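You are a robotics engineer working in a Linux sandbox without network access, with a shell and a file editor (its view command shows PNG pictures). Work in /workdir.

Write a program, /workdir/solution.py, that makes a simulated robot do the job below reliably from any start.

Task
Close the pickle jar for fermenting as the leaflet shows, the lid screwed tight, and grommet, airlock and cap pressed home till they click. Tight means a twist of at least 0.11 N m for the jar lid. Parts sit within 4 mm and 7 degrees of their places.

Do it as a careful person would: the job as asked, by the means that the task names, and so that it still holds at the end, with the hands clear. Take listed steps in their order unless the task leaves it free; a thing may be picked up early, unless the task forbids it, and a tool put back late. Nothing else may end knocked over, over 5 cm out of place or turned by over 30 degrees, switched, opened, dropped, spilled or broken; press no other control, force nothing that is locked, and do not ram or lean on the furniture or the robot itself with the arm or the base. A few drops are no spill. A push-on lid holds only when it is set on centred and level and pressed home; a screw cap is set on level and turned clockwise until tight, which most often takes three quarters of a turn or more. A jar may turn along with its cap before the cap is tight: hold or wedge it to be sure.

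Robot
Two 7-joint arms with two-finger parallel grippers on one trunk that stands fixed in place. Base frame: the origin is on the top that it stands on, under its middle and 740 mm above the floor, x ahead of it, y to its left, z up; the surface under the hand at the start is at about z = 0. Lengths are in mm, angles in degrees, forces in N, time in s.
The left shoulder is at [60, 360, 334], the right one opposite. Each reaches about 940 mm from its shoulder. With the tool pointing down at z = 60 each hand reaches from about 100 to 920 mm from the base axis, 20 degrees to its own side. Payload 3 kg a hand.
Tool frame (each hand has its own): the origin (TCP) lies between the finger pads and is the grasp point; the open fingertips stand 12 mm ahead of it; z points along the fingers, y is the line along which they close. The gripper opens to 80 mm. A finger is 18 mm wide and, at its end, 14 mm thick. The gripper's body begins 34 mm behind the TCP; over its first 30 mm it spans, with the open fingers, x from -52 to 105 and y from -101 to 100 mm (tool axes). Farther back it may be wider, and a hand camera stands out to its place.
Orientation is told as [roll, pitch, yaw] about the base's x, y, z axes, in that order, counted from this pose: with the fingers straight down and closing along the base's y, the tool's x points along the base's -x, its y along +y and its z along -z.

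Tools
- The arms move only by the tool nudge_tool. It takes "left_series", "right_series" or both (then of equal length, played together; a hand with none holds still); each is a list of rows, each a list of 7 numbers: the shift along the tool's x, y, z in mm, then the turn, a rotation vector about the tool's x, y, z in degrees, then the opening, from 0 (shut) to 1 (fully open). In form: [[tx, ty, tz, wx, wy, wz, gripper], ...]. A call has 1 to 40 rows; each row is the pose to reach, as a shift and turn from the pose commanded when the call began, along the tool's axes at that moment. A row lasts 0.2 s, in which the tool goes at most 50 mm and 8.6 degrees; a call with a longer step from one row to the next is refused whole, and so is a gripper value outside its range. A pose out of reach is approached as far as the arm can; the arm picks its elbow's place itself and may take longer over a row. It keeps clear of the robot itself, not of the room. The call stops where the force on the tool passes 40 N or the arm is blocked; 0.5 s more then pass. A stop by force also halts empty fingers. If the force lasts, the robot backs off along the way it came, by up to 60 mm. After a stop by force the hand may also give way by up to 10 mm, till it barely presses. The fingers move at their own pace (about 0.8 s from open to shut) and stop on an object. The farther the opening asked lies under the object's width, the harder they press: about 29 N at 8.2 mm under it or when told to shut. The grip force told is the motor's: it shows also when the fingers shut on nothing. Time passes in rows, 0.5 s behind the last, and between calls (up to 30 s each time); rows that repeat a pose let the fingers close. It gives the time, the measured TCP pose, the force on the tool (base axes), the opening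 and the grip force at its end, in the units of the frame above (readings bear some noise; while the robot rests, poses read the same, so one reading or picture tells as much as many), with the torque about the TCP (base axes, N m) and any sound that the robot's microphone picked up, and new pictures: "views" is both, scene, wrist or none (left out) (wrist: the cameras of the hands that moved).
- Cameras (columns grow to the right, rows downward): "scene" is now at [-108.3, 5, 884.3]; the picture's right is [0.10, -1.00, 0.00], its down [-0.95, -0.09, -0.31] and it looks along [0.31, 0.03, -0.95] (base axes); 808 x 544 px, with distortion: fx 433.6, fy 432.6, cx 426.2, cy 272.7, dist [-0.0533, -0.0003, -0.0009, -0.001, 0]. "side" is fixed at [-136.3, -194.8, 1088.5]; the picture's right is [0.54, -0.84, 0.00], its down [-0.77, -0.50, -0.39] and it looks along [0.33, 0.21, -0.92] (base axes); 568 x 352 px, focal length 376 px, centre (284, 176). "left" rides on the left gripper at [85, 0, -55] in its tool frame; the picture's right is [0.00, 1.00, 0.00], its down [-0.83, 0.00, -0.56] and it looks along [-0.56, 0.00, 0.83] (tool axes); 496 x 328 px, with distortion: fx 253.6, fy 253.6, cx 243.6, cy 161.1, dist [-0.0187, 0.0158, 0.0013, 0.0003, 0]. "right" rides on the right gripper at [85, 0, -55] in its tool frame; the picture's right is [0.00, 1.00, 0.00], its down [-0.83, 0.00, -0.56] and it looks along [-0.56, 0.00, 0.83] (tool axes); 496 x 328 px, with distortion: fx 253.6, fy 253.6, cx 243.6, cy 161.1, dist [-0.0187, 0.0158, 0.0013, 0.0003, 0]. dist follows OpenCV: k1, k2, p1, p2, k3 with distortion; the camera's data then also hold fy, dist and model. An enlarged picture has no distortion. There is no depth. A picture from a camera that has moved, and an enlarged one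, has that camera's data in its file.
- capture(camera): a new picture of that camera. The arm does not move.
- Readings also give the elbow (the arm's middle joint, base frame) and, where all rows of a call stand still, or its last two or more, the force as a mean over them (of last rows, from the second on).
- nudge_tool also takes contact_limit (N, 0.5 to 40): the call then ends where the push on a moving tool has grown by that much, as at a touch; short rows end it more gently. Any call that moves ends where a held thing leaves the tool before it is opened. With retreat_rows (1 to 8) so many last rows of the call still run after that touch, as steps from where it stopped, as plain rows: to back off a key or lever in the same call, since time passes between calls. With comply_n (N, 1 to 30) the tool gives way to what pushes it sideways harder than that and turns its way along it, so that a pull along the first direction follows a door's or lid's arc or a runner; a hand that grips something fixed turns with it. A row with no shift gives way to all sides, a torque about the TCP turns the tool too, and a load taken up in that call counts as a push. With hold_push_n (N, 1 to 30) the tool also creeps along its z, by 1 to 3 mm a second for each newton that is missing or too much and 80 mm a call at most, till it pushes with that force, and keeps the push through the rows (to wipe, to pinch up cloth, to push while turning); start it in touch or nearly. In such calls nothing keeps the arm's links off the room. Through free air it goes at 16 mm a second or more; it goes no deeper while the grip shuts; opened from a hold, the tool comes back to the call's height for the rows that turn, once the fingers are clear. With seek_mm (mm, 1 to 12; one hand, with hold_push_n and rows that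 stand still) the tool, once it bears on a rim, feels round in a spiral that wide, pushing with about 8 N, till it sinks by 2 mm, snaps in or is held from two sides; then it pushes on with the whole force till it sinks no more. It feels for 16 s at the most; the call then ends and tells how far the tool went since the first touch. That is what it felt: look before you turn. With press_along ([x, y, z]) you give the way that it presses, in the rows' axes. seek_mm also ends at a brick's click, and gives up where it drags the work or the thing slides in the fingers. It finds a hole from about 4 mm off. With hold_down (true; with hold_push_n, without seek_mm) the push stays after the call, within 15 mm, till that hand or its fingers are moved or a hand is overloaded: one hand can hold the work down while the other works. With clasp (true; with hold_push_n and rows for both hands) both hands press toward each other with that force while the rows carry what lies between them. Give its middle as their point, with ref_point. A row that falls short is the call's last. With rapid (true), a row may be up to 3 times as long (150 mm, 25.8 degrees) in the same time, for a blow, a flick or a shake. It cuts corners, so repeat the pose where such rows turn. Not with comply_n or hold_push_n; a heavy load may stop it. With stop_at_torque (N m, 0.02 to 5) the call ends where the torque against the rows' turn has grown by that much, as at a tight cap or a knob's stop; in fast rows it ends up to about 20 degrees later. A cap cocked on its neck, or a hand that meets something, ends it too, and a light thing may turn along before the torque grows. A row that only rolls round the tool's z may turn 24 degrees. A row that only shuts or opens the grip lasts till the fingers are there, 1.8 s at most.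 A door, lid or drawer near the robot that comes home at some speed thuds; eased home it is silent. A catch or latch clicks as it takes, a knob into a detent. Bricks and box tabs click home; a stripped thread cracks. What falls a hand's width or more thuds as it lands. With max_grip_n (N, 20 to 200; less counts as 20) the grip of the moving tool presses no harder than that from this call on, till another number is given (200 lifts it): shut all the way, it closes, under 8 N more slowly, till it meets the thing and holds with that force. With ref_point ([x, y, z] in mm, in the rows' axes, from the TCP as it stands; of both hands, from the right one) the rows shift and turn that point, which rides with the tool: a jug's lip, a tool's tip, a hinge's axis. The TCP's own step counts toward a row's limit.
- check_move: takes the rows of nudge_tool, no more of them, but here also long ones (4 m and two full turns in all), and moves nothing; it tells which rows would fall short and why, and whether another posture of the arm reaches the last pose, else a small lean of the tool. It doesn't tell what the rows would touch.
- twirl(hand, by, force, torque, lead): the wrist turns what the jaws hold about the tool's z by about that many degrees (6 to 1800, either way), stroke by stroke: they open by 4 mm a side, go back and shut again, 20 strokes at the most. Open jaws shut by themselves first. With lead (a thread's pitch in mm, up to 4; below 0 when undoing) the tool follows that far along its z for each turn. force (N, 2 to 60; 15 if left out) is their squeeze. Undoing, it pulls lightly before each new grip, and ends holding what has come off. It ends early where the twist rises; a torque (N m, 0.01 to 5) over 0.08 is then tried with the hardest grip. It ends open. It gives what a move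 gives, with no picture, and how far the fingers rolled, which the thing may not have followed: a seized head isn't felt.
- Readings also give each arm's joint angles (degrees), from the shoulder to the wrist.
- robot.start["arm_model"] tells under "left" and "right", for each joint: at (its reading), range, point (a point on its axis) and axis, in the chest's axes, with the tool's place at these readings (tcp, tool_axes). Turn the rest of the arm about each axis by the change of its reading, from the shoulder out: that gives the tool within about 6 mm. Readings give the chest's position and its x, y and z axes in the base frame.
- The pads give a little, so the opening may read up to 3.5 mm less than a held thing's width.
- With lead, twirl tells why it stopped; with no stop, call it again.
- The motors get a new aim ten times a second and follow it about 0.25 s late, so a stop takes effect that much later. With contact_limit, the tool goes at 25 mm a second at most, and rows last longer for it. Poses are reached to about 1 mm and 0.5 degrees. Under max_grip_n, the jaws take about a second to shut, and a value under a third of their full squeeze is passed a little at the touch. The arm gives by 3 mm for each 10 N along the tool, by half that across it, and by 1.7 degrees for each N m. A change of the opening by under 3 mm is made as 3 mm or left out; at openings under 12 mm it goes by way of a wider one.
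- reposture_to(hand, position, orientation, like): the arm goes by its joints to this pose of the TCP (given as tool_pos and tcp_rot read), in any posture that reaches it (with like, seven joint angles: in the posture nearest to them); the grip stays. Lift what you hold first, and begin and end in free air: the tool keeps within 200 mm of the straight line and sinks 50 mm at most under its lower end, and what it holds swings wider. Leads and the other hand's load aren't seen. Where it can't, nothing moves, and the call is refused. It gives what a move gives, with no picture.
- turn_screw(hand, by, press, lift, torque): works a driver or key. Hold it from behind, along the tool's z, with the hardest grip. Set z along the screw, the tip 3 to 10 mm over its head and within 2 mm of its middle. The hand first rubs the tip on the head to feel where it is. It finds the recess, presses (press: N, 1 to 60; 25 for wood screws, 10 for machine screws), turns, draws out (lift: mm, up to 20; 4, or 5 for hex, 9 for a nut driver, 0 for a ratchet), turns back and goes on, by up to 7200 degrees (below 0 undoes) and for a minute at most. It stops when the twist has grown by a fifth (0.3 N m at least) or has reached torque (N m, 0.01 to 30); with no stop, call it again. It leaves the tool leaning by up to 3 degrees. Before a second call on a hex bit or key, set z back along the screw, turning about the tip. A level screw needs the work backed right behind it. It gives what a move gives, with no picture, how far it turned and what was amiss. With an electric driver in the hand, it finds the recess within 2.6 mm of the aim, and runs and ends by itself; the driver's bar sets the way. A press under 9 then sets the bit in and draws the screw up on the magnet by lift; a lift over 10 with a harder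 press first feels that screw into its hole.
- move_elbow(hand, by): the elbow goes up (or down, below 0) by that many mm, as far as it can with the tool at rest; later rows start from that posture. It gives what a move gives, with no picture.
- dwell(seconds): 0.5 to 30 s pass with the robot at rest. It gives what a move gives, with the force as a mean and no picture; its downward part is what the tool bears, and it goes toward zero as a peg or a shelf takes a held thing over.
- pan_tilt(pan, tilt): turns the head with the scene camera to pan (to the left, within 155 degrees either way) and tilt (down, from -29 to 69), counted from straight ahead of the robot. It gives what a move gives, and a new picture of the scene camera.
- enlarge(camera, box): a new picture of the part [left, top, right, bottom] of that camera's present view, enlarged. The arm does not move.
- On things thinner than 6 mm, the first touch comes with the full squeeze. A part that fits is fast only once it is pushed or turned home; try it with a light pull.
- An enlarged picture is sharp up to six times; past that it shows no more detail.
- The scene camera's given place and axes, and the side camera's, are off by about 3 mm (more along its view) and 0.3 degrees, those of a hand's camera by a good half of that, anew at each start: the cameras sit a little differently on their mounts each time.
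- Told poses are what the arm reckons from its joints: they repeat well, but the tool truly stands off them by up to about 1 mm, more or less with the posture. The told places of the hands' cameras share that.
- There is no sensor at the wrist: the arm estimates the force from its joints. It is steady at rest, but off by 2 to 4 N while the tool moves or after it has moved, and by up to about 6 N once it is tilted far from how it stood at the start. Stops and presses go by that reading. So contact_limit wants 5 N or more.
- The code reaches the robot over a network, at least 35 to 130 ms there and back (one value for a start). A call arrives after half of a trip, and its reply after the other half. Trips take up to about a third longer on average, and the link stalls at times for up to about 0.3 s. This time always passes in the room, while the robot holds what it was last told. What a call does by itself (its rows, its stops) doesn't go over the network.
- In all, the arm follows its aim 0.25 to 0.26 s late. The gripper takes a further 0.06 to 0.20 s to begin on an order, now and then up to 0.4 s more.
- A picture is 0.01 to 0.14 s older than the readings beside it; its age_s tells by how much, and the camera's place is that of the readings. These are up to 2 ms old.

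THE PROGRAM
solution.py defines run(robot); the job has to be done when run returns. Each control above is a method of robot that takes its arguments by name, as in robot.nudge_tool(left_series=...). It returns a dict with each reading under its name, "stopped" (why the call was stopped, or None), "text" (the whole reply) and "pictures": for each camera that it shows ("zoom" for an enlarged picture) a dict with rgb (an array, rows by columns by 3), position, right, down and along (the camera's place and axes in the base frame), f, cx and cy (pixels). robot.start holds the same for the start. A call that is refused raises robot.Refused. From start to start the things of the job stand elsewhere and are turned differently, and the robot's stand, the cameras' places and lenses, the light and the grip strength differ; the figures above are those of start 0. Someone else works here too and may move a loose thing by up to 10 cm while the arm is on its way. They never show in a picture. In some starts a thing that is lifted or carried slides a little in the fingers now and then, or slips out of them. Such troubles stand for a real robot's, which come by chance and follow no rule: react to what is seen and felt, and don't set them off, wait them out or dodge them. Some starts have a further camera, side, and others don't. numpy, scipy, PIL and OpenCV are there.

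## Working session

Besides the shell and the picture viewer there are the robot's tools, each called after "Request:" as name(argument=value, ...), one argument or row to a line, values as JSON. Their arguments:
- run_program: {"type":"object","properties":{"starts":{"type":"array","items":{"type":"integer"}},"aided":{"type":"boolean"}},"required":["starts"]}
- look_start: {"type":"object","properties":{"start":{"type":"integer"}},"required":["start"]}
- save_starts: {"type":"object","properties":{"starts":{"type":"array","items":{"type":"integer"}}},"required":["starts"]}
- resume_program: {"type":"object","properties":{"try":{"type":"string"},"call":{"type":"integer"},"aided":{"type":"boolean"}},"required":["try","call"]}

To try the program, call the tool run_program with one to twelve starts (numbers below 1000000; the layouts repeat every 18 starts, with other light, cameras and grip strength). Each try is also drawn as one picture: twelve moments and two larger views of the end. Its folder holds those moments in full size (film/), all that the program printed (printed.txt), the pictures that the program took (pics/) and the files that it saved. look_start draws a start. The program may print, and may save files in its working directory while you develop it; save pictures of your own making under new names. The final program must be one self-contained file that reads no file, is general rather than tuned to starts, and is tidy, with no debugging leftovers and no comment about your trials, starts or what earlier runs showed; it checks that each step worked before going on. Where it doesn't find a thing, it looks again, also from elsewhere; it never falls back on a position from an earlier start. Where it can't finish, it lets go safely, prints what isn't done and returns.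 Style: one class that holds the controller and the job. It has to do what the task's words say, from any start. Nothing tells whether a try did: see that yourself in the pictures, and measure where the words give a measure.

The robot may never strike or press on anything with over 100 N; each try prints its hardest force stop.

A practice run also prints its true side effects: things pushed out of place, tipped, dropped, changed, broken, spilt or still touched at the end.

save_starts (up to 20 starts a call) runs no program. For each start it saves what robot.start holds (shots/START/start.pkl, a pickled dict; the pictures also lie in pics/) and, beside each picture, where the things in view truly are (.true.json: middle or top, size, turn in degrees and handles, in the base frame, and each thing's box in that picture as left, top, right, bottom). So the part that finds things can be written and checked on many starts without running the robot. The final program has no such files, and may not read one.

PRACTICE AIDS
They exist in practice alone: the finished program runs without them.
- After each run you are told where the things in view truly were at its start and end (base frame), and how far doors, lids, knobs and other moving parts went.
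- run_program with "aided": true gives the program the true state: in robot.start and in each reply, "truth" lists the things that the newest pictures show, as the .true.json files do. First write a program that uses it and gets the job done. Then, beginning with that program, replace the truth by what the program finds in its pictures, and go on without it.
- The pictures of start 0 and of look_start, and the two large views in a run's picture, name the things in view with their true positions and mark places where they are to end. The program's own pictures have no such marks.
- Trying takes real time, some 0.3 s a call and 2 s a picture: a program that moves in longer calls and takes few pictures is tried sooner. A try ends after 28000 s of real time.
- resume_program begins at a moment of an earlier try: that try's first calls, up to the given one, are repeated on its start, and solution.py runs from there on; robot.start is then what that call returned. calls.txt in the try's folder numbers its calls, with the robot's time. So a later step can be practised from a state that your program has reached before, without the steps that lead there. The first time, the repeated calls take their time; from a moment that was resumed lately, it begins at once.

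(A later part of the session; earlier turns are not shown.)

```bash
cd /workdir && cat src/h_job.py
```

```text
    # ------------------------------------------------------------------ taking and setting down

    def jar_hands(self, name):
        """The hands that can put this part on the jar from straight above."""
        part = PARTS[name]
        place, way_out = self.seat(name) + part.grasp * UP, (self.stack_top() + 55 - part.seat) * UP
        options = [(place, self.rotation(0, 0, yaw), 0, way_out) for yaw in range(-180, 180, 15)]
        return [hand for hand in HANDS if self.plan([hand], options, part.opening, ["jar"] + self.stack)]

    @staticmethod
    def angle(one, another):
        return np.degrees(np.arccos(np.clip(one @ another, -1, 1)))

    def grasps(self, name, place, axis, tilts, offsets, step):
        """Poses of the tool from which a part can be gripped; those that point at its top cost least."""
        standing, options = self.angle(axis, UP) < 1, []
        for tilt in tilts:
            overhang = 12 * np.cos(np.radians(tilt)) + 9 * np.sin(np.radians(abs(tilt)))
            point = place + (PARTS[name].grasp - 12 + overhang) * UP
            if not standing:
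                bulk, point = place + np.outer(TUMBLERS[name], axis)
                point[2] = max(point[2], self.floor(bulk) + 2 + overhang)
            for yaw in np.degrees(np.arctan2(axis[1], axis[0])) + np.arange(-180, 180, step):
                axes = self.rotation(0, tilt, yaw)
                ahead = self.unit(axes[:, 2] * [1, 1, 0])
                cost = self.angle(-axes[:, 2], axis) * (0.1 if standing else 3)
                if abs(axes[:, 1] @ axis) < 0.02:
                    options += [(point - offset * ahead, axes, cost + offset, 35 * (UP - axes[:, 2]))
                                for offset in offsets if offset < 9 + PARTS[name].width / 6]
        return options

    def middle(self, name):
        """Where the bulk of a light part lies."""
        place, axis = self.things[name]
        return place + TUMBLERS[name][0] * axis

    def beside(self, name):
        """The things that the hand has to come close to when it takes this part."""
        return (name, "block") if name in TUMBLERS and self.floor(self.middle(name)) == BLOCK[2] else (name,)

    def reach_for(self, name):
        """Brings a hand above a part, as upright as there is room for, and gives its plan, or None."""
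        handy, standing = self.jar_hands(name), self.angle(self.things[name][1], UP) < 1
        choices = list(product((5, 0), GRASP_TIERS if standing else FALLEN_TIERS, (True, False)))
        if name == "airlock":
            # It cannot be stood on the table for the other hand to take.
            choices.sort(key=lambda choice: not choice[2])
        for least_room, tier, direct in choices:
            plans = self.plan([hand for hand in HANDS if (hand in handy) == direct],
                              self.grasps(name, *self.things[name], *tier), PARTS[name].opening,
                              self.beside(name), (name, *self.things[name]))
            plan = self.approach([plan for plan in plans if plan["room"] > least_room])
            if plan:
                return plan
        return None

    def reach_anyhow(self, name):
        """Brings open fingers above a light part, however they may then close on it, and gives their plan, or None."""
        points, middle = self.surface(name, *self.things[name]), self.middle(name)
        sunk = np.r_[middle[:2], self.floor(middle) + 14 - PARTS[name].grasp]
        options = self.grasps(name, sunk, UP, *DRAG_TIER)
        widths = [2 * np.abs((points - middle) @ axes[:, 1]).max() for _, axes, _, _ in options]
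        for opening in (PARTS[name].opening, 62, FULL_OPENING):
            fitting = [option for option, width in zip(options, widths) if width < opening - 10]
            plan = fitting and self.approach(self.plan(HANDS, fitting, opening, self.beside(name)))
            if plan:
                self.grip(plan["hand"], opening)
                return plan
        return None

    def drag_out(self, name):
        """Drags a light part out of a corner where it cannot be gripped properly, and looks how it then lies."""
        plan = name in TUMBLERS and self.reach_anyhow(name)
        if not plan:
            raise RuntimeError(f"no hand can reach the {name}")
        hand, place, axes = plan["hand"], plan["place"], plan["axes"]
        middle, beside, opening = self.middle(name), self.beside(name), self.opening[hand]
        self.descend(hand, plan["hover"], axes)
        self.descend(hand, place + LIFT * UP, axes, within=0.8)
        spots, drop = self.bare_spots(), self.floor(middle) * UP
        spots = spots[np.abs(np.linalg.norm((spots - middle)[:, :2], axis=1) - 75 - drop[2] / 3) < 35]
        for spot in spots[np.argsort(-self.fixed_gap(spots[:, None] + 20 * UP, np.zeros(1), [name]))]:
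            aside = place + spot - middle * [1, 1, 0] + 2 * UP
            way = np.r_[np.linspace(place + 2 * UP, aside, 8)[1:], np.linspace(aside, aside - drop, 8)]
            if (self.hand_gap(way, np.tile(axes, (len(way), 1, 1)), opening, beside).min() > -1.5
                    and self.reachable(hand, [place, aside, aside - drop, aside + LIFT * UP], axes)):
                self.glide(hand, place, axes, pace=5, contact_limit=8)
                self.stray = name
                self.grip(hand, 0, LIGHT_SQUEEZE)
                if not self.glide(hand, aside, axes, pace=5, contact_limit=10):
                    self.glide(hand, aside - drop, axes, pace=5, contact_limit=8)
                end = self.pose(hand)[0]
                self.grip(hand, opening)
                self.move(hand, end + drop + LIFT * UP, axes, pace=12)
                if self.locate(name, middle + end - place):
                    return
                break
        raise RuntimeError(f"the {name} cannot be got out of its corner")

    def hover_over(self, name):
        """Brings the open fingers just above a part that two looks show at rest; gives the hand and where to grip."""
        for _ in range(5):
            plan, expected = self.reach_for(name), self.things[name][0]
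            if not plan:
                self.drag_out(name)
                continue
            hand, axes = plan["hand"], plan["axes"]
            self.grip(hand, PARTS[name].opening)
            if self.glance(hand):
                continue
            self.descend(hand, plan["hover"], axes)
            if self.glance(hand):
                continue
            found, quality = self.pinpoint(hand, name, 20)
            place = plan["place"] + found - expected
            if quality > FITS:
                self.note(name, found)
                if (self.hand_gap(place[None], axes[None], PARTS[name].opening, self.beside(name))[0] <= 0
                        or not self.reachable(hand, [place + LIFT * UP, place], axes)):
                    continue
                self.descend(hand, place + LIFT * UP, axes, within=0.8)
                again, quality = self.pinpoint(hand, name, 5)
                if quality > FITS and np.linalg.norm(again - found) < 4:
                    return hand, place + (again - found) / 2, axes
                self.move(hand, plan["hover"], axes)
            if not self.glance(hand) and quality <= FITS:
                break
        raise RuntimeError(f"the {name} does not stand where it was seen")

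    def pick_up(self, name):
        """Grips a part and lifts it a little; if it slides in the fingers, it is put back."""
        hand, place, axes = self.hover_over(name)
        stopped = self.glide(hand, place, axes, pace=5, contact_limit=8)
        if self.pose(hand)[0][2] > place[2] + 3:
            raise self.blocked(hand, stopped)
        self.stray, self.lost_over_jar = name if name in TUMBLERS else None, None
        self.grip(hand, 0, PARTS[name].squeeze)
        foot, axis = self.things.pop(name)
        tool, axes = self.pose(hand)
        self.held = (hand, name, (foot - tool) @ axes * [1, 0, 1], self.unit(axis @ axes * [1, 0, 1]))
        self.check_held()
        self.move(hand, tool + LIFT * UP, axes, pace=8)
        self.measure_held()
        if self.held_part()[1][2] < foot[2] + LIFT - 8:
            self.lower(foot[2] - 1)
            self.let_go(hand)
            self.things[name] = (foot, axis)
            raise RuntimeError(f"the {name} slides in the {hand} hand")

    def upright(self, axes, lean=0.0):
        """The tool's axes, turned as little as will set the held part upright, or leaning by so many degrees."""
        axis = axes @ self.held[3]
        aside = self.unit((axis - 0.05 * axes[:, 0]) * [1, 1, 0])
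        goal = np.cos(np.radians(lean)) * UP + np.sin(np.radians(lean)) * aside
        return Rotation.align_vectors([goal], [axis])[0].as_matrix() @ axes

    def carry_to(self, foot, lift, ignore=(), wrist_spare=0.0, lean=0.0, headings=()):
        """Carries the held part till its foot is so far above this place; tells whether it got there."""
        hand, name, offset, axis = self.held
        turns = [self.upright(self.rotation(0, 0, yaw), lean) for yaw in range(-180, 180, 15)]
        options = [(foot - axes @ offset, axes, 0, lift * UP) for axes in turns
                   if not headings or np.max(headings @ self.unit(axes @ axis * [1, 1, 0])) > 0.96]
        request = ([hand], options, PARTS[name].opening, ignore, (name, foot, UP))
        plan = self.approach(self.plan(*request, wrist_spare) or self.plan(*request))
        if plan and not self.glance(hand):
            self.descend(hand, plan["hover"], plan["axes"])
            return True
        return False

    def bring_foot(self, foot, within, lean=0.0):
        """Sets the held part upright with its foot at this place."""
        hand, name, offset, _ = self.held
        axes = self.upright(self.pose(hand)[1], lean)
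        if not self.way_clear(hand, [foot - axes @ offset], axes):
            raise RuntimeError(f"the {hand} arm has no room to set the {name} upright")
        self.move(hand, foot - axes @ offset, axes, pace=5, within=within, contact_limit=8)

    def lower(self, height, force=6.0):
        """Lowers the held part till its foot is at this height or it touches, and gives the height that it is at."""
        hand = self.held[0]
        place, axes = self.pose(hand)
        self.glide(hand, place + (height - self.held_part()[1][2]) * UP, axes, pace=2, contact_limit=force)
        self.check_held()
        return self.held_part()[1][2]

    def push(self, hand):
        """How hard the hand presses downward."""
        return self.reading[hand + "_force"][2]

    def let_go(self, hand, clear=LIFT):
        """Takes the load off what the hand holds, opens the fingers a little and lifts them clear."""
        place, axes = self.pose(hand)
        if self.push(hand) > 7:
            self.glide(hand, place + ARM_GIVE * (self.push(hand) - 4) * UP, axes, pace=3)
        self.grip(hand, self.reading[hand + "_width"] + PARTS[self.held[1]].release)
        self.held = None
        self.move(hand, place + clear * UP, axes, pace=12)

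    def bare_spots(self):
        """The points of a grid on the table round which the survey shows little but wood."""
        ground = self.ground(TABLE_MIDDLE, TABLE_SPANS, 20)
        wood = np.max([self.layer(view, "wood", ground, 0)[..., 2] for view in self.views], axis=0)
        return ground[self.average(wood, np.ones((7, 7))) > 0.85]

    def free_spots(self, name):
        """A few roomy places on the bare table, if possible where a hand that reaches the jar could take the part."""
        spots = self.bare_spots()
        room = self.fixed_gap(spots[:, None] + 20 * UP, np.array([90.0]), ())
        room = np.minimum(room, RAILINGS[1] - 140 - spots[:, 0])
        far = np.linalg.norm(spots - self.things["jar"][0], axis=1) + np.abs(spots[:, 1])
        spots = spots[np.argsort(far - 4 * np.minimum(room, 80) + 1e4 * (room < -20))][:(room >= -20).sum()]
        handy, tried, found = self.jar_hands(name) or HANDS, [], []
        while len(spots) and len(tried) < 15 and len(found) < 5:
            tried.append(spots[0])
            plans = self.plan(handy, self.grasps(name, spots[0], UP, *GRASP_TIERS[0]), PARTS[name].opening)
            found += [spots[0]] if plans and plans[0]["room"] > 12 else []
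            spots = spots[np.linalg.norm(spots - spots[0], axis=1) > 35 + 10 * len(tried)]
        return found or tried[:5]

    def good_headings(self, name, spot):
        """The ways that a part's top may point, as it lies at a spot, so that a hand can take it from that end."""
        foot, axes = spot + self.extent(name)[0] * UP, [self.turn(heading)[:, 0] for heading in range(0, 360, 30)]
        options = [option for axis in axes for option in self.grasps(name, foot, axis, [45], [0], 180)
                   if option[1][:, 2] @ axis < 0]
        plans = self.plan(self.jar_hands(name) if name == "airlock" else HANDS, options, PARTS[name].opening)
        return [self.unit(plan["axes"][:, 2] * [-1, -1, 0]) for plan in plans if plan["room"] > 12]

    def resting_places(self, name):
        """Ways to put the held part down, the best first: its lean, the spot, and where its top may point."""
        spots = self.free_spots(name)
        yield from product(STANDING_LEANS * (name != "airlock"), spots, [()])
        if name in TUMBLERS:
            for spot in spots:
                headings = self.good_headings(name, spot)
                yield from product(LYING_LEANS if headings else (), [spot], [headings])
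            yield from product((*LYING_LEANS, self.angle(self.held[3], -UP)), spots, [()])

    def set_down(self):
        """Puts the held part on a free spot: standing if the hand can manage that, else lying or as it is held."""
        hand, name = self.held[:2]
        for lean, spot, headings in self.resting_places(name):
            rest = -self.surface(name, 0 * UP, Rotation.from_euler("y", lean, degrees=True).apply(UP))[:, 2].min()
            if self.carry_to(spot + (rest + 2) * UP, 65, lean=lean, headings=headings):
                self.measure_held(strict=False)
                self.bring_foot(spot + (rest + 18) * UP, 2, lean)
                self.lower(rest - 1.5)
                foot, axis = self.held_part()[1:]
                self.things[name] = (foot * [1, 1, 0], UP) if lean in STANDING_LEANS else (foot, axis)
                self.let_go(hand, 45)
                return
        raise RuntimeError(f"there is no free spot for the {name}")

    def held_squarely(self):
        """Whether the held part can go onto the jar as it is gripped."""
        hand, name, offset, axis = self.held
        centred = np.linalg.norm(np.cross(offset, axis)) < (4 if PARTS[name].slant < 10 else 12)
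        return centred and self.angle(axis, -UP) < PARTS[name].slant and hand in self.jar_hands(name)

    def fetch(self, name):
        """Takes a part, and sets it down to take it anew till it can go onto the jar as it is held; gives the hand."""
        for _ in range(4):
            if not self.held:
< truncated lines 264-291 >
...of a slanting hand sees the jar only from lower down.
        hover = top + (55 if self.angle(self.held[3], -UP) < 30 else 28)
        for _ in range(3):
            if self.carry_to(self.seat(name), hover - PARTS[name].seat, ["jar"] + self.stack, 85 * (name == "lid")):
                break
        else:
            raise RuntimeError(f"the {name} cannot be brought to the jar")
        self.measure_held()
        self.sight(hand, self.vessel(), 30)
        # From a camera that is tilted up, the held part hides all but the lid.
        base = self.vessel() if self.pose(hand)[1][2, 0] > 0.2 else PARTS[name].base
        for height, within in ((top + 30, 2), (top + 14, 1)):
            self.bring_foot(np.r_[self.seat(name)[:2], height], within)
            self.sight(hand, base, 9 if base == "press" else 4)
        self.measure_held()

    def bear(self, hand, anchor, depth):
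        """Presses so much deeper and steers the tool back over the anchor, as the arm gives sideways under load."""
        place, axes = self.pose(hand)
        self.glide(hand, np.r_[anchor[:2], place[2] - depth], axes)

    def press_home(self, hand):
        """Presses down step by step till it clicks or the full push has been held for a moment, and eases off."""
        anchor, rest = self.pose(hand)[0], self.push(hand)
        for _ in range(24):
            if self.clicked or self.push(hand) > FULL_PUSH - 2:
                break
            if self.push(hand) < rest + 4:
                anchor = self.pose(hand)[0]
            self.bear(hand, anchor, np.clip(ARM_GIVE * (FULL_PUSH - self.push(hand)), 1, 1.8))
        if not self.clicked:
            self.call("dwell", seconds=1.0)
        for _ in range(10):
            if self.push(hand) > max(rest, 0) + 5:
                self.bear(hand, anchor, -1.8)

    def roll_range(self, hand):
        """How far the tool can roll anticlockwise and clockwise where it is."""
        place, axes = self.pose(hand)
        other = self.joints(self.other(hand))
        reach = []
        for sense in (-1, 1):
            joints, angle = self.joints(hand)[None], 0
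            while angle < STROKE:
                turned = axes @ self.turn(sense * (angle + 10))
                joints, reached = self.follow(hand, joints, place[None], turned[None], 3)
                if not reached[0] or self.clearance(hand, joints, other, ["jar"] + self.stack)[0] < 6:
                    break
                angle += 10
            reach.append(angle)
        return reach

    def twist(self, hand, home, end):
        """Turns the gripped lid clockwise, pressing on it, up to this roll of the tool; tells if it resisted twice."""
        resisted = False
        for _ in range(8):
            angle = end - Rotation.from_matrix(home.T @ self.pose(hand)[1]).as_rotvec(degrees=True)[2]
            if angle < 5:
                break
            angle, effort = (min(angle, 25), 1.3) if resisted else (min(angle, STROKE), 1)
            rolls = np.r_[np.zeros(5), np.linspace(0, angle, int(np.ceil(angle / 4.3)) + 1)[1:]]
            stopped = self.play(hand, np.outer(rolls, np.eye(6)[5]), comply_n=SIDE_PUSH,
                                hold_push_n=effort * STROKE_PUSH, stop_at_torque=effort * TIGHT_TORQUE)
            if stopped and resisted:
                return True
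            resisted = bool(stopped)
        return False

    def grip_boss(self, hand, name, axes, above):
        """Grips the weight or the lid on the jar by its boss, with the tool rolled so and that much higher up."""
        place = self.things[name][0]
        tool = np.r_[place[:2], max(place[2], PARTS[name].seat) + PARTS[name].grasp + above]
        self.move(hand, tool + 12 * UP, axes, within=0.8)
        self.glide(hand, tool, axes, pace=5, contact_limit=8)
        self.pinch(hand, name)
        self.held = (hand, name, (place - self.pose(hand)[0]) @ axes * [0, 0, 1], -UP)
        self.check_held()

    def centre_weight(self, hand):
        """Slides the weight, and the press with it, to the middle of the jar if it is not there."""
        hover, axes = self.pose(hand)
        for _ in range(3):
            self.sight(hand, "jar", 4)
            self.things["weight"] = (self.pinpoint(hand, "weight", 9)[0], UP)
            miss = (self.things["jar"][0] - self.things["weight"][0]) * [1, 1, 0]
            if np.linalg.norm(miss) < OFF_CENTRE:
                return
            self.grip(hand, PARTS["weight"].width + PARTS["weight"].release)
            self.grip_boss(hand, "weight", axes, 6)
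            self.move(hand, self.pose(hand)[0] + miss, axes, pace=1, within=0.6, contact_limit=8)
            self.let_go(hand)
            self.move(hand, hover, axes)
        raise RuntimeError("the weight does not lie in the middle of the jar")

    def screw_lid(self, hand):
        """Screws the lid on stroke by stroke, pressing so that the jar stays, till it is down and resists twice."""
        home = self.pose(hand)[1]
        back, ahead = self.roll_range(hand)
        start, tight = home @ self.turn(-back), False
        for _ in range(2 + int(1300 / max(back + ahead, 60))):
            if not self.held:
                for axes in [home] if tight else [home, start]:
                    self.move(hand, self.pose(hand)[0], axes)
                self.note("lid", self.pinpoint(hand, "lid", 5, rise=5)[0])
                if tight and self.things["lid"][0][2] < PARTS["lid"].seat + 2.5:
                    return
                self.grip_boss(hand, "lid", start, 1.5)
            tight = self.twist(hand, home, ahead)
            self.things["lid"] = (np.r_[self.seat("lid")[:2], self.held_part()[1][2]], UP)
            self.let_go(hand)
        raise RuntimeError("the lid does not get tight")

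    def insert(self, name):
        """Lines the held part up and lowers it into its place, feeling round if it lands on the rim."""
        hand, part = self.held[0], PARTS[name]
        self.line_up()
        self.clicked, axes = False, self.pose(hand)[1]
        lowest = part.seat + LID_THREAD * (name == "lid")
        if name == "bell":
            fingertips = self.pose(hand)[0][2] - np.abs(axes[2]) @ [11, 0, 12]
            lowest = self.stack_top() + 4 + self.held_part()[1][2] - fingertips
        across = np.array([np.cross(axes[:, 1], UP), axes[:, 1] * [1, 1, 0]])
        for shift in FEELING:
            self.bring_foot(np.r_[self.seat(name)[:2], self.stack_top() + 3] + shift @ across, 0.5)
            short = self.lower(lowest - 2) - lowest
            if short < part.leeway:
                return
            self.bring_foot(self.held_part()[1] + 5 * UP, 2)
        raise RuntimeError(f"the {name} stops {short:.0f} mm above its place")

    def over_stack(self, name):
        """Brings a free hand straight above a part on the jar and gives that hand."""
        top = self.stack_top()
        place = np.r_[self.seat(name)[:2], min(top, TUG_HEIGHTS["airlock"])]
        options = [(place, self.rotation(0, 0, yaw), 0, (top + 55 - place[2]) * UP) for yaw in range(-180, 180, 30)]
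        plan = self.approach(self.plan(HANDS, options, ignore=["jar"] + self.stack, wrist_spare=85 * (name == "lid")))
        if not plan:
            raise RuntimeError(f"no hand can reach the {name} on the jar")
        self.grip(plan["hand"], PARTS[name].opening)
        self.descend(plan["hand"], plan["hover"], plan["axes"])
        self.sight(plan["hand"], self.vessel(), 20)
        return plan["hand"]

    def tamp(self, name):
        """Presses a push fit home from above with the fingertips; gives the hand."""
        hand, leeway = self.over_stack(name), PARTS[name].leeway
        hover, axes = self.pose(hand)
        self.inspect(hand, name, leeway + 2)
        place = self.seat(name) + (self.extent(name)[1] + 12) * UP
        self.grip(hand, 14 * (name == "airlock"))
        self.move(hand, place + (leeway + 5) * UP, axes, pace=8, within=0.8, contact_limit=8)
        self.clicked = False
        self.glide(hand, place - 4 * UP, axes, pace=2, contact_limit=6)
        self.press_home(hand)
        self.move(hand, hover, axes, pace=12)
        self.grip(hand, PARTS[name].opening)
        return hand

    def tug(self, name):
        """Tells whether a part holds under a light pull; a loose airlock is pressed home again in the same grip."""
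        hand, doubts = self.over_stack(name), self.doubts
        hover, axes = self.pose(hand)
        self.move(hand, np.r_[self.seat(name)[:2], self.stack_top() + 22], axes, within=0.8)
        self.sight(hand, self.stack[-1], 4)
        self.move(hand, np.r_[self.seat(name)[:2], TUG_HEIGHTS[name]], axes, pace=5, within=0.6, contact_limit=8)
        self.pinch(hand, name)
        place = self.pose(hand)[0]
        self.bear(hand, place, -1)
        stays = self.pose(hand)[0][2] < place[2] + 0.5 and self.doubts == doubts
        self.bear(hand, place, 1)
        if name == "airlock" and not stays:
            self.clicked = False
            self.press_home(hand)
        self.grip(hand, PARTS["cap"].opening)
        self.move(hand, hover, axes, pace=12)
        return stays and self.doubts == doubts

    def secure(self, name):
        """Presses home whatever has come loose, till this part holds and with it all the push fits below it."""
        for _ in range(4):
            if self.tug(name):
                self.clicked, self.doubts = True, 0
                return
            if name == "cap" and self.tug("airlock"):
                self.tamp(name)
        raise RuntimeError(f"the {name} does not hold")

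    def inspect(self, hand, name, within=6.0):
        """Makes sure, in a close-up, that a part sits in its place."""
        self.things[name] = (self.seat(name), UP)
        place, quality = self.pinpoint(hand, name, 5, rise=within + 1, trust=TRUST)
        if quality < (PLAINLY_FITS if name in ("grommet", "cap") else FITS) or abs(place[2] - PARTS[name].seat) > within:
            raise RuntimeError(f"the {name} does not sit in its place")

    def put_on(self, name):
        """Takes a part and puts it in its place on the jar; of the lid it keeps hold. Gives the hand."""
        hand = self.fetch(name)
        self.insert(name)
        # Grommet and cap are pressed only once they are let go: snapping home in the grip, they would jerk the jar.
        if name == "airlock":
            self.press_home(hand)
        self.things[name], held = (self.seat(name), UP), self.held
        self.stack.append(name)
        if name != "lid":
            self.let_go(hand, 50)
        if name == "grommet":
            # Rubber may cling to a pad; shutting the fingers again tells that, and takes it back.
            self.grip(hand, 0, LIGHT_SQUEEZE)
            if self.reading[hand + "_width"] > 8:
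                self.held = held
                del self.things[self.stack.pop()]
                raise RuntimeError("the grommet clings to a finger")
        return hand

    def mount(self, name):
        """Puts a part on the jar unless it is there already, makes it fast and checks that."""
        hand = self.over_stack(name) if name in self.stack else self.put_on(name)
        if name == "lid":
            self.screw_lid(hand)
        if name in PUSH_FITS and not self.clicked:
            hand = self.tamp(name)
        self.inspect(hand, name)
        if name == "weight":
            self.centre_weight(hand)
        if name in PUSH_FITS and not self.clicked:
            if name == "grommet" and self.attempt < 2:
                raise RuntimeError("the grommet has not clicked home")
            self.doubts += 1
        if name in TUG_HEIGHTS and self.doubts:
            self.secure(name)

    def back_away(self):
        """Takes both hands up to travel height, with a held part unless it is on the jar."""
        if self.held:
            with suppress(RuntimeError):
                self.check_held()
        if self.held and self.held[1] in self.stack:
            self.let_go(self.held[0])
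        for hand in HANDS:
            if not (self.held and self.held[0] == hand) and self.opening[hand] == 0:
                self.grip(hand, self.reading[hand + "_width"] + 20)
            self.rise(hand)

    def in_place(self, name):
        """Whether a light part, as it was last seen, stands in its place on the jar, pressed home or not."""
        miss, upright = self.middle(name) - self.seat(name) - TUMBLERS[name][0] * UP, self.things[name][1][2]
        return bool(np.hypot(*miss[:2]) < 4.5 and -5 < miss[2] < PARTS[name].leeway + 2
                    and (abs(upright) if name in HOLLOW else upright) > 0.99)

    def recover(self, name):
        """Backs away after a mishap and looks where things are now."""
        self.back_away()
        if self.held and self.attempt > 2:
            self.set_down()
        if name in TUMBLERS and self.attempt > 1:
            self.stray = name
        if name == self.lost_over_jar and name not in self.stack and (name in TUMBLERS or not self.on_table(name)):
            # It may have fallen into its place.
            self.things[name], self.clicked = (self.seat(name), UP), False
            self.stack.append(name)
        self.survey([self.vessel()] + [name] * (name in self.loose()))
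        if name == self.stray and not self.held:
            searches = [self.find_on_jar, self.find_on_table]
            if any(search(name) for search in (searches if name in self.stack else searches[::-1])):
                self.stack = self.done + [name] * self.in_place(name)
            elif name not in self.stack:
                raise RuntimeError(f"the {name} was not found again")

    def persevere(self, name):
        """Mounts a part, in several attempts if need be."""
        for attempt in range(ATTEMPTS):
            self.attempt = attempt
            try:
                if attempt:
                    self.recover(name)
                return self.mount(name)
            except (RuntimeError, self.robot.Refused):
                if attempt == ATTEMPTS - 1:
                    raise

    def retire(self):
        """Sets down what is still held and takes the hands clear."""
        for _ in range(3):
            with suppress(RuntimeError, self.robot.Refused):
                self.back_away()
                if not self.held:
                    return
                self.set_down()

    def run(self):
        """Does the job, or as much of it as it can, and tells what is left."""
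        try:
            for hand in HANDS:
                self.calibrate(hand, self.robot.start["pictures"][hand])
            self.survey(SLICES)
            for name in PARTS:
                self.persevere(name)
                self.done.append(name)
            print("The jar is closed: " + ", ".join(self.done) + " are in their places.")
        except (RuntimeError, self.robot.Refused) as trouble:
            print(f"Stopped, because {trouble}. Not done: " + ", ".join(list(PARTS)[len(self.done):]))
        self.retire()
```

```bash
cd /workdir && sed -n 260,295p src/h_job.py; cat src/g2_fallen.py; cat final.sh
```

```text
    def fetch(self, name):
        """Takes a part, and sets it down to take it anew till it can go onto the jar as it is held; gives the hand."""
        for _ in range(4):
            if not self.held:
                self.pick_up(name)
            if self.held_squarely():
                return self.held[0]
            self.set_down()
            if name in TUMBLERS and not self.locate(name, self.middle(name)):
                raise RuntimeError(f"the {name} has not stayed where it was put down")
        raise RuntimeError(f"the {name} cannot be taken the right way up")

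    # ------------------------------------------------------------------ mounting

    def stack_top(self):
        return max(self.things[name][0][2] + self.extent(name)[1] for name in ["jar"] + self.stack)

    def seat(self, name):
        return np.r_[self.things[PARTS[name].base][0][:2], PARTS[name].seat]

    def sight(self, hand, name, span):
        """Measures anew where a thing of the jar's stack stands."""
        place, quality = self.pinpoint(hand, name, span)
        if quality < FITS:
            raise RuntimeError(f"the {name} does not stand where it was seen")
        self.note(name, place)

    def line_up(self):
        """Carries the held part to the jar and lines it up, by sight, just above what it goes onto."""
        hand, name = self.held[:2]
        top = self.stack_top()
        # The camera of a slanting hand sees the jar only from lower down.
        hover = top + (55 if self.angle(self.held[3], -UP) < 30 else 28)
        for _ in range(3):
            if self.carry_to(self.seat(name), hover - PARTS[name].seat, ["jar"] + self.stack, 85 * (name == "lid")):
                break

    # ------------------------------------------------------------------ finding a fallen part

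    @staticmethod
    def floor(point):
        """The height of what a fallen part rests on if its bulk is at this point."""
        return max((floor for floor in FLOORS if point[2] > floor + 1), default=0)

    def look_round(self, name, spot):
        """Slanting close-ups of a spot from all sides that a hand can get to."""
        views, mount = [], self.mounts["right"]
        # Sun and shade tint bell and cap as they do the wood right beside them.
        around = spot[:2], [60 * (name in HOLLOW)] * 2, 6
        for side in range(0, 360, 90):
            turns = [(self.rotation(0, tilt, side + yaw), abs(tilt + 18) + abs(yaw) / 3)
                     for tilt in (-18, -5, 15) for yaw in range(-30, 31, 15)]
            options = [(spot - axes @ (mount["position"] + away * mount["along"]), axes, cost + away / 4, 0 * UP)
                       for axes, cost in turns for away in (190, 330)]
            plan = self.approach(self.plan(HANDS, options, FULL_OPENING))
            if plan:
                hand = plan["hand"]
                self.grip(hand, FULL_OPENING)
                self.descend(hand, plan["place"], plan["axes"])
                views += [self.view(self.zoom(hand, [spot], 45 + TUMBLERS[name][0]), around, view["wood"])
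                          for view in self.look([hand])]
        return views

    def densest(self, views, name, near):
        """The middle of the largest lump near a spot that has a part's colour in all the views that see it."""
        points = near + self.lattice((50, 50, 50), 2.5)
        seen, own = np.moveaxis([self.layer(view, name, points[None], 0)[0, :, :2] for view in views], -1, 0)
        lump = (seen.sum(axis=0) >= 2) & (own >= 0.5 * seen).all(axis=0) & (points[:, 2] > 0)
        return points[gaussian_filter(lump.reshape(41, 41, 41) * 1.0, self.extent(name)[0] / 4).argmax()]

    def stencil(self, view, name, centre):
        """A small square of a close-up round this centre: where it sees, and where it shows the part's colour."""
        middle, depth = self.project(view, centre)
        gain = 56 * depth / view["f"] / (np.hypot(self.extent(name)[0], TUMBLERS[name][0]) + 8)
        pixels = middle + (np.dstack(np.mgrid[-64:64, -64:64][::-1]) + PIXEL_MIDDLE) / gain
        seen = np.float32(self.sample(view["cover"], pixels) > 0.9 * UNCOVERED)
        own = seen * np.clip(2.5 * self.likeness(self.sample(view["colour"], pixels), name) - 0.5, 0, 1)
        # Shade and gloss leave holes in the patch.
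        own = np.maximum(own, seen * binary_fill_holes(binary_closing(own > 0.3, iterations=2)))
        patches = cv2.connectedComponents(np.uint8(own > 0))[1]
        own *= np.isin(patches, patches[52:76, 52:76])
        cx, cy = ([view["cx"], view["cy"]] - middle) * gain + 64
        return dict(view, f=view["f"] * gain, fy=view["f"] * gain, cx=cx, cy=cy, seen=seen, own=own)

    def overlap(self, stencils, name, centre, axis, floor):
        """How well, from 0 to 1, a part's silhouette covers the patches of its colour in the stencils."""
        bodies = self.surface(name, centre - TUMBLERS[name][0] * axis, axis).reshape(len(SHAPES[name][0]), -1, 3)
        bodies[..., 2] = np.maximum(bodies[..., 2], floor - 1)
        shared, joined = 0, 1
        for stencil in stencils:
            mask = np.zeros_like(stencil["seen"])
            for pixels in self.project(stencil, bodies)[0]:
                cv2.fillConvexPoly(mask, cv2.convexHull(np.int32(16 * (pixels - PIXEL_MIDDLE))), 1, shift=4)
            shared += (mask * stencil["own"]).sum()
            joined += np.maximum(mask * np.maximum(stencil["seen"], UNSEEN), stencil["own"]).sum()
        return shared / joined

    def fit_silhouette(self, views, name, centre):
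        """The centre and axis at which a part best covers its colour in the views, and how well it does."""
        stencils, fits = [self.stencil(view, name, centre) for view in views], []
        floor = self.floor(centre) * (name in FOOT_HEIGHTS)
        guesses = Rotation.random(200, 0).apply(UP)
        for guess in sorted(guesses, key=lambda axis: -self.overlap(stencils, name, centre, axis, floor)):
            if len(fits) < 16 and all(guess @ fit[3] < 0.8 for fit in fits):
                swings = np.linalg.svd(guess[None])[2][1:] / 15

                def pose(values):
                    return centre + values[:3], self.unit(guess + values[3:] @ swings)

                best = minimize(lambda values: -self.overlap(stencils, name, *pose(values), floor), np.zeros(5),
                                method="Nelder-Mead",
                                options=dict(initial_simplex=3 * np.eye(6)[:, 1:], xatol=0.15, fatol=1e-3))
                fits.append((*pose(best.x), -best.fun, guess))
        return max(fits, key=lambda fit: fit[2])[:3]

    def end_light(self, views, name, centre, outward):
        """How much brighter than its side one end of a hollow part looks; its mouth looks darker."""
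        radius, height = self.extent(name)
        across = np.linalg.svd(outward[None])[2][1:]
        disc = centre + height / 2 * outward + self.lattice((0.7, 0.7), 0.1) @ across * (radius - 3)
        lights = []
        for view in views:
            toward = self.unit(view["position"] - centre)
            if toward @ outward > 0.3 and self.in_sight(view, disc).all():
                around = Rotation.from_rotvec(np.outer(np.linspace(-0.9, 0.9, 15), outward))
                side = centre + radius * around.apply(self.unit(across @ toward) @ across)
                end_red, side_red = (self.sample(view["colour"], self.project(view, points)[0]) @ [1, 0, 1]
                                     for points in (disc, side))
                lights.append(np.percentile(end_red, 25) - np.median(side_red))
        return np.mean(lights) if lights else MOUTH_SHADE * (1 + 2.5 * np.hypot(*outward[:2]))

    def locate(self, name, near):
        """Looks from all sides whether a light part lies near a spot, and if so notes how it lies."""
        beneath = ["jar", *self.stack] if self.floor(near) > BLOCK[2] else []
        views = self.covered(self.look_round(name, near), self.things.keys() - {name, *beneath})
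        if len(views) < 2:
            return False
        lump = self.densest(views, name, near)
        centre, axis, quality = self.fit_silhouette(views, name, lump)
        if abs(axis[2]) > np.cos(np.radians(22)):
            axis = np.sign(axis[2]) * UP
        if name in HOLLOW:
            axis = max((axis, -axis), key=lambda head: self.end_light(views, name, centre, head))
        place = centre - TUMBLERS[name][0] * axis
        if not self.floor(centre):
            place[2] -= np.clip(self.surface(name, place, axis)[:, 2].min() - 0.5, -3, 3)
            place[2] *= axis[2] < 1
        # A dark hole looks much like a part that has sunk into it.
        proud = self.surface(name, place, axis)[:, 2].max() - self.floor(lump)
        found = quality > OVERLAPS[self.attempt > 2] and (proud > 5 or name != "grommet")
        if found:
            self.things[name] = (place, axis)
        return found

    def find_on_jar(self, name):
        """Tells if a light part is on the closed jar, whether in its place or fallen onto the lid."""
        return name != "airlock" and self.locate(name, np.r_[self.seat(name)[:2], FLOORS[2] / 2 + self.stack_top() / 2 + 5])

    def find_on_table(self, name):
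        """Tries the likeliest spots of the survey for a light part that may have fallen, and tells if it is there."""
        views = self.covered(self.views, self.things.keys() - {name} | set(self.stack))
        taken = [self.lattice((70, 90, 10), 10) + self.shoulder * MIRROR[hand] * [1, 1, 0] for hand in HANDS]
        taken.append(self.lattice((100, 70, 30), 10) + [-30, 0, 30])
        for _ in range(3):
            for view, points in product(views, taken):
                self.cover(view, points)
            finds = [(*self.search(views, name, heights=[height]), height) for height in (12, 24, 36, 66)]
            place, score, height = max(finds, key=lambda find: find[1])
            if score > SIGHTED / 3 and self.locate(name, np.r_[place[:2], height]):
                return True
            taken = [self.lattice((30, 30, 10), 10) + np.r_[place[:2], height]]
        return False
python3 - <<'G'
import lib
open('solution.py','w').write(lib.build()+'\n\ndef run(robot):\n    PickleJarRobot(robot).run()\n')
G
```

```bash
cd /workdir && cat src/a_head.py src/b_init.py; cat runs/054_start1011/calls.txt | sed -n 220,245p | cut -c1-200
```

```text
"""Closes a pickle jar for fermenting: press, weight, lid, grommet, airlock, bell and cap."""
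from collections import namedtuple
from contextlib import suppress
from itertools import product

import cv2
import numpy as np
from scipy.ndimage import binary_closing, binary_fill_holes, gaussian_filter
from scipy.optimize import minimize
from scipy.spatial.transform import Rotation

HANDS = ("left", "right")
UP = np.array([0.0, 0.0, 1.0])
TOOL_DOWN = np.diag([-1.0, 1.0, -1.0])
MIRROR = {"right": np.array([1.0, 1.0, 1.0]), "left": np.array([1.0, -1.0, 1.0])}

# The right arm's links (offset, length, twist); the left arm is its mirror image.
LINKS = [(0, 0, 0), (0, 0, -90), (0, 316, 90), (82.5, 0, 90), (-82.5, 384, -90), (0, 0, 90), (88, 0, 90)]
JOINT_SIGN = np.array([1, 1, 1, -1, 1, -1, 1])
JOINT_ZERO = np.array([0, 0, 0, 0, 0, 180, 0])
WRIST_TO_TCP = 207.0

# The arm's bulk as capsules: frame (0 base, 1 to 7 links, 8 tool), two ends, radius.
ARM_BULK = [
    (0, (0, 0, -303), (0, 0, -223), 72), (0, (-85, 0, -278), (0, 0, -263), 65),
    (0, (-120, -60, -323), (20, -40, -323), 35), (0, (-120, 60, -323), (20, 40, -323), 35),
    (1, (0, 0, -190), (0, 0, -130), 58), (1, (0, 0, -130), (0, -65, -10), 56), (1, (0, -75, 0), (0, 0, 0), 58),
    (2, (0, 0, 0), (0, 0, 75), 58), (2, (0, -10, 65), (0, -130, 0), 56), (2, (0, -130, 0), (0, -190, 0), 57),
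    (3, (0, 0, -120), (0, 0, -70), 57), (3, (0, 0, -70), (82, 55, 0), 54), (3, (82, 0, 0), (82, 60, 0), 54),
    (4, (0, 0, 0), (0, 0, 60), 54), (4, (0, 0, 55), (-82, 70, 0), 54), (4, (-82, 70, 0), (-82, 120, 0), 57),
    (5, (0, 0, -260), (0, 0, -215), 57), (5, (0, 20, -210), (0, 75, -140), 38),
    (5, (0, 75, -140), (0, 95, -30), 34), (5, (0, 20, 0), (0, 82, 0), 50),
    (6, (0, 0, -10), (0, 0, 15), 48), (6, (0, 0, 10), (88, 0, 0), 46), (6, (88, 40, 0), (88, -25, 0), 47),
    (7, (0, 0, 55), (0, 0, 85), 45),
    (8, (0, -75, -85), (0, 75, -85), 30), (8, (0, -80, -58), (0, 80, -58), 24),
    (8, (30, 0, -100), (90, 0, -68), 13), (8, (102, -8, -68), (102, 8, -68), 7), (8, (95, -8, -55), (95, 8, -55), 7),
    (8, (82, -8, -63), (82, 8, -63), 7), (8, (-45, -9, -49), (-45, 9, -49), 7), (8, (-31, -7, -45), (-31, 7, -45), 10),
    (8, (-33, -4, -63), (-33, 4, -63), 13),
]
FOOT_KEEP_OUT = (105.0, 190.0)
KEEP_OUT = (10, 14, 22, 20, 20, 20, 20, 20, 20)
MAST_BULK = [((0, 0, 0), (0, 0, 40), 48), ((30, 0, 95), (-90, 0, 95), 30), ((0, 0, 100), (-160, 0, 880), 22),
             ((-160, 0, 890), (-115, 0, 890), 70)]
PARKED = (-12.0, 0.0, 62.0, 0.0, 130.0, 0.0)
PARK_HEADINGS = (20.0, 50.0, 80.0, 110.0)
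FULL_OPENING = 80.0
AMPLE = 25.0
LIFT = 26.0
TRAVEL_HEIGHT = 400.0
REAR_LIMIT, RAILINGS, RAILING_HEIGHT = -190.0, (-160.0, 655.0), 260.0
LEAST_BEND = 35.0
# How far the way up from a pose may lead sideways, in x and y.
SLANTS = [(0, 0), (110, 0), (0, 110), (0, -110), (-80, 0), (60, 60), (60, -60), (-45, 60), (-45, -60)]
POSTURE_DOUBT = 12.0

# Edges of a finger's pad in the tool's frame, y counted from the pad's face.
FINGER_EDGES = [((10.2, 8.5, -6), (10.2, 8.5, 8)), ((9.5, 7.2, -6.9), (-6.5, 7.2, -6.9))]
PIXEL_MIDDLE = 0.5
UNCOVERED = 1e4
FAINT_EDGE = 0.12
TRUST = 0.08

FINGER_BOXES = [((-10, -1, -8), (11, 15, 11)), ((-11, 6, -40), (12, 45, -8))]
# Each thing as a stack of cylinders (radius, from, to) and the further circles (radius, height) that show on it.
SHAPES = {
    "jar": ([(49, 0, 12), (46.8, 12, 136), (40.75, 150, 170)],
            [(37.25, 170), (42, 163.5), (42.2, 160.5), (43.25, 121), (8.9, 121)]),
    "press": ([(34.9, 0.8, 3.3), (6.3, 3.3, 39.4)], []),
    "weight": ([(32.6, 1.3, 13.6), (13, 13.6, 28.4)], [(7.3, 29.1)]),
    "lid": ([(45.1, 1.6, 16.3), (20.8, 16.3, 34.3)], [(7.3, 34.8)]),
    "grommet": ([(6.6, 0.4, 9), (11.4, 9, 18.4)], [(5.5, 18)]),
    "airlock": ([(3.7, 1.5, 19), (6.7, 19, 25), (16, 32.4, 82)], [(14, 81.8)]),
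    "bell": ([(10.8, 2, 41.5)], [(9, 43)]),
    "cap": ([(18.7, 0, 13)], []),
}
# Length, width and height of the folded leaflet, and of the block that the grommet and the airlock stand in.
LEAFLET, BLOCK = (420.0, 193.0, 265.0), (126.0, 66.0, 28.0)
WOOD, WOOD_SPREAD = (0.24, -0.42), (0.2, 0.28)
# Colours relative to the wood (log red/green, log blue/green, log green) and how widely they vary.
COLOURS = {
    "wood": ((0, 0, 0), (0.06, 0.09, 0.45)),
    "leaflet": ((-0.19, 0.3, 0.2), (0.08, 0.1, 0.35)),
    "jar": ((-0.31, -0.1, -0.21), (0.12, 0.18, 0.35)),
    "lid": ((-0.18, 0.29, 0.46), (0.07, 0.1, 0.25)),
    "weight": ((-0.34, 0.47, -0.05), (0.09, 0.11, 0.3)),
    "press": ((-0.39, -0.35, -0.07), (0.13, 0.2, 0.4)),
    "cap": ((0.77, 0.25, -0.68), (0.28, 0.22, 0.4)),
    "bell": ((0.01, -0.72, 0.12), (0.11, 0.28, 0.45)),
    "grommet": ((-0.14, 0.31, -1.3), (0.16, 0.2, 0.4)),
    "airlock": ((-0.19, 0.32, 0.3), (0.08, 0.1, 0.3)),
}
# The radius of each thing where it lies ready, and heights above the table at which it is that wide.
SLICES = {"jar": (44, (100, 135)), "lid": (45, (14,)), "weight": (33, (12,)), "press": (35, (3,)),
          "cap": (19, (9,)), "bell": (11, (10, 36)), "grommet": (11, (34,)), "airlock": (16, (48, 84))}
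FOOT_HEIGHTS = {"grommet": 19.0, "airlock": 8.0}
# The light parts, which may fall any way up: how far from the foot their bulk lies, and where they are then gripped.
TUMBLERS = {"grommet": (11.5, 13.7), "airlock": (54.0, 64.0), "bell": (22.0, 35.0), "cap": (6.5, 6.5)}
# What a fallen part may rest on, apart from the table: the block, the lid's shoulder and the lid's boss.
FLOORS = (BLOCK[2], 173.3, 191.3)
HOLLOW, MOUTH_SHADE = ("bell", "cap"), -0.1
TABLE_MIDDLE, TABLE_SPANS = (240.0, 0.0), (400.0, 680.0)
LOOKOUTS = [(230, -230, 560), (230, 230, 560), (450, 260, 560), (450, -260, 560), (30, -190, 600), (330, 0, 560),
            (300, 480, 560)]
CAMERA_PITCH = 34.0
SIGHTED, JAR_SIGHTED, FITS, GLASS_FITS, PLAINLY_FITS = 0.4, 0.24, 0.27, 0.18, 0.45
# How well a fallen part's silhouette has to match, in early and in late attempts, and how much its hidden area counts.
OVERLAPS, UNSEEN = (0.79, 0.65), 0.06
LEAFLET_RANGE, LEAFLET_SIGHTED = 560.0, 0.6
SLIDE, RAISE = np.eye(6)[:2], np.eye(6)[2:3]

LIGHT_SQUEEZE, FULL_SQUEEZE = 20, 200
# The parts in the leaflet's order: what each goes onto, the height of its foot once it is home, how far above that
# it may stop when lowered lightly, how high above its foot it is gripped, its width there, how far the fingers
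# open to take it and by how much to release it, how hard they may squeeze it and how far the tool may slant.
Part = namedtuple("Part", "base seat leeway grasp width opening release squeeze slant")
PARTS = {
    "press": Part("jar", 125.0, 5.0, 33.0, 12.5, 36.0, 10.0, FULL_SQUEEZE, 8),
    "weight": Part("press", 128.0, 5.0, 28.0, 25.6, 46.0, 6.0, FULL_SQUEEZE, 8),
    "lid": Part("jar", 157.0, 3.5, 31.0, 41.1, 64.0, 10.0, FULL_SQUEEZE, 8),
    "grommet": Part("lid", 182.0, 12.0, 24.0, 17.5, 42.0, 16.0, LIGHT_SQUEEZE, 52),
    "airlock": Part("grommet", 181.5, 12.0, 68.0, 31.0, 52.0, 10.0, FULL_SQUEEZE, 60),
    "bell": Part("airlock", 217.5, 8.0, 43.0, 21.4, 42.0, 10.0, LIGHT_SQUEEZE, 8),
    "cap": Part("airlock", 253.0, 5.0, 14.0, 36.9, 58.0, 10.0, LIGHT_SQUEEZE, 52),
}
PUSH_FITS = ("grommet", "airlock", "cap")
# The heights at which the mounted cap, and the airlock below it, are gripped for a light pull.
TUG_HEIGHTS = {"airlock": 243.0, "cap": 267.5}
# Tilts of the tool, offsets from a part's axis and steps of yaw, from the plainest to those for the tightest corners.
GRASP_TIERS = [((0,), (0,), 10), ((-15, 15), (0,), 10), ((-24, -32, 30, 45), (0, 4), 10),
               ((-32, -35, -38, -41, -45, 55, 62), (4, 7), 5), (range(-45, 61, 5), (11, 15), 10)]
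FALLEN_TIERS, DRAG_TIER = [(range(-55, 56, 5), (0,), 10)], (range(-45, 61, 5), (0, 6, 11), 10)
STANDING_LEANS, LYING_LEANS = (0, 6, 12), (90, 95, 100, 105, 110, 75, 60)
ATTEMPTS = 8
ARM_GIVE = 0.3
FULL_PUSH = 36.0
LID_THREAD = 6.0
OFF_CENTRE = 2.4
FEELING = np.array([(0, 0), (1.8, 0), (-1.8, 0), (0, 1.5), (0, -1.5)])
STROKE, STROKE_PUSH, SIDE_PUSH, TIGHT_TORQUE = 150.0, 18.0, 2.5, 0.3


class PickleJarRobot:
    """The controller of both arms and the job."""

    def __init__(self, robot):
        self.robot = robot
        self.reading = robot.start
        model = robot.start["arm_model"]["right"]
        self.shoulder = np.add(robot.start["chest position"], model["point"][0])
        self.joint_range = np.array(model["range"])
        rows = [(frame, self.beads(start, end, radius)) for frame, start, end, radius in ARM_BULK]
        self.balls = np.vstack([balls for _, balls in rows])
        self.ball_frame = np.concatenate([[frame] * len(balls) for frame, balls in rows])
        self.mast = np.vstack([self.beads(*capsule) for capsule in MAST_BULK])
        self.parked = dict.fromkeys(HANDS)
        self.opening = dict.fromkeys(HANDS, FULL_OPENING)
        self.way_back = {hand: [] for hand in HANDS}
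        self.dead_ends = {hand: [] for hand in HANDS}
        self.attempt = 0
        self.clicked = False
        self.doubts = 0
        self.things = {}
        self.leaflet = None
        self.block = None
        self.rear = RAILINGS[0]
        self.mounts = {}
        self.views = []
        self.held = None
        self.stray = None
        self.lost_over_jar = None
        self.stack = []
        self.done = []

    @staticmethod
    def other(hand):
        return HANDS[1 - HANDS.index(hand)]
220 388.6 s nudge_tool
221 389.4 s nudge_tool
222 390.1 s nudge_tool
223 390.9 s nudge_tool
224 391.6 s nudge_tool
225 392.4 s nudge_tool
226 393.6 s nudge_tool
227 394.7 s nudge_tool
228 394.8 s enlarge
229 400.6 s nudge_tool
230 402.2 s reposture_to
231 403.1 s reposture_to
232 403.2 s check_move
233 403.9 s nudge_tool
234 405.7 s nudge_tool
235 405.8 s enlarge
236 409.8 s nudge_tool
237 410.5 s reposture_to
238 410.6 s check_move
239 411.4 s nudge_tool
240 413.2 s nudge_tool
241 413.2 s enlarge
242 413.6 s enlarge
243 416.6 s nudge_tool
244 417.6 s nudge_tool
245 419.3 s nudge_tool
```

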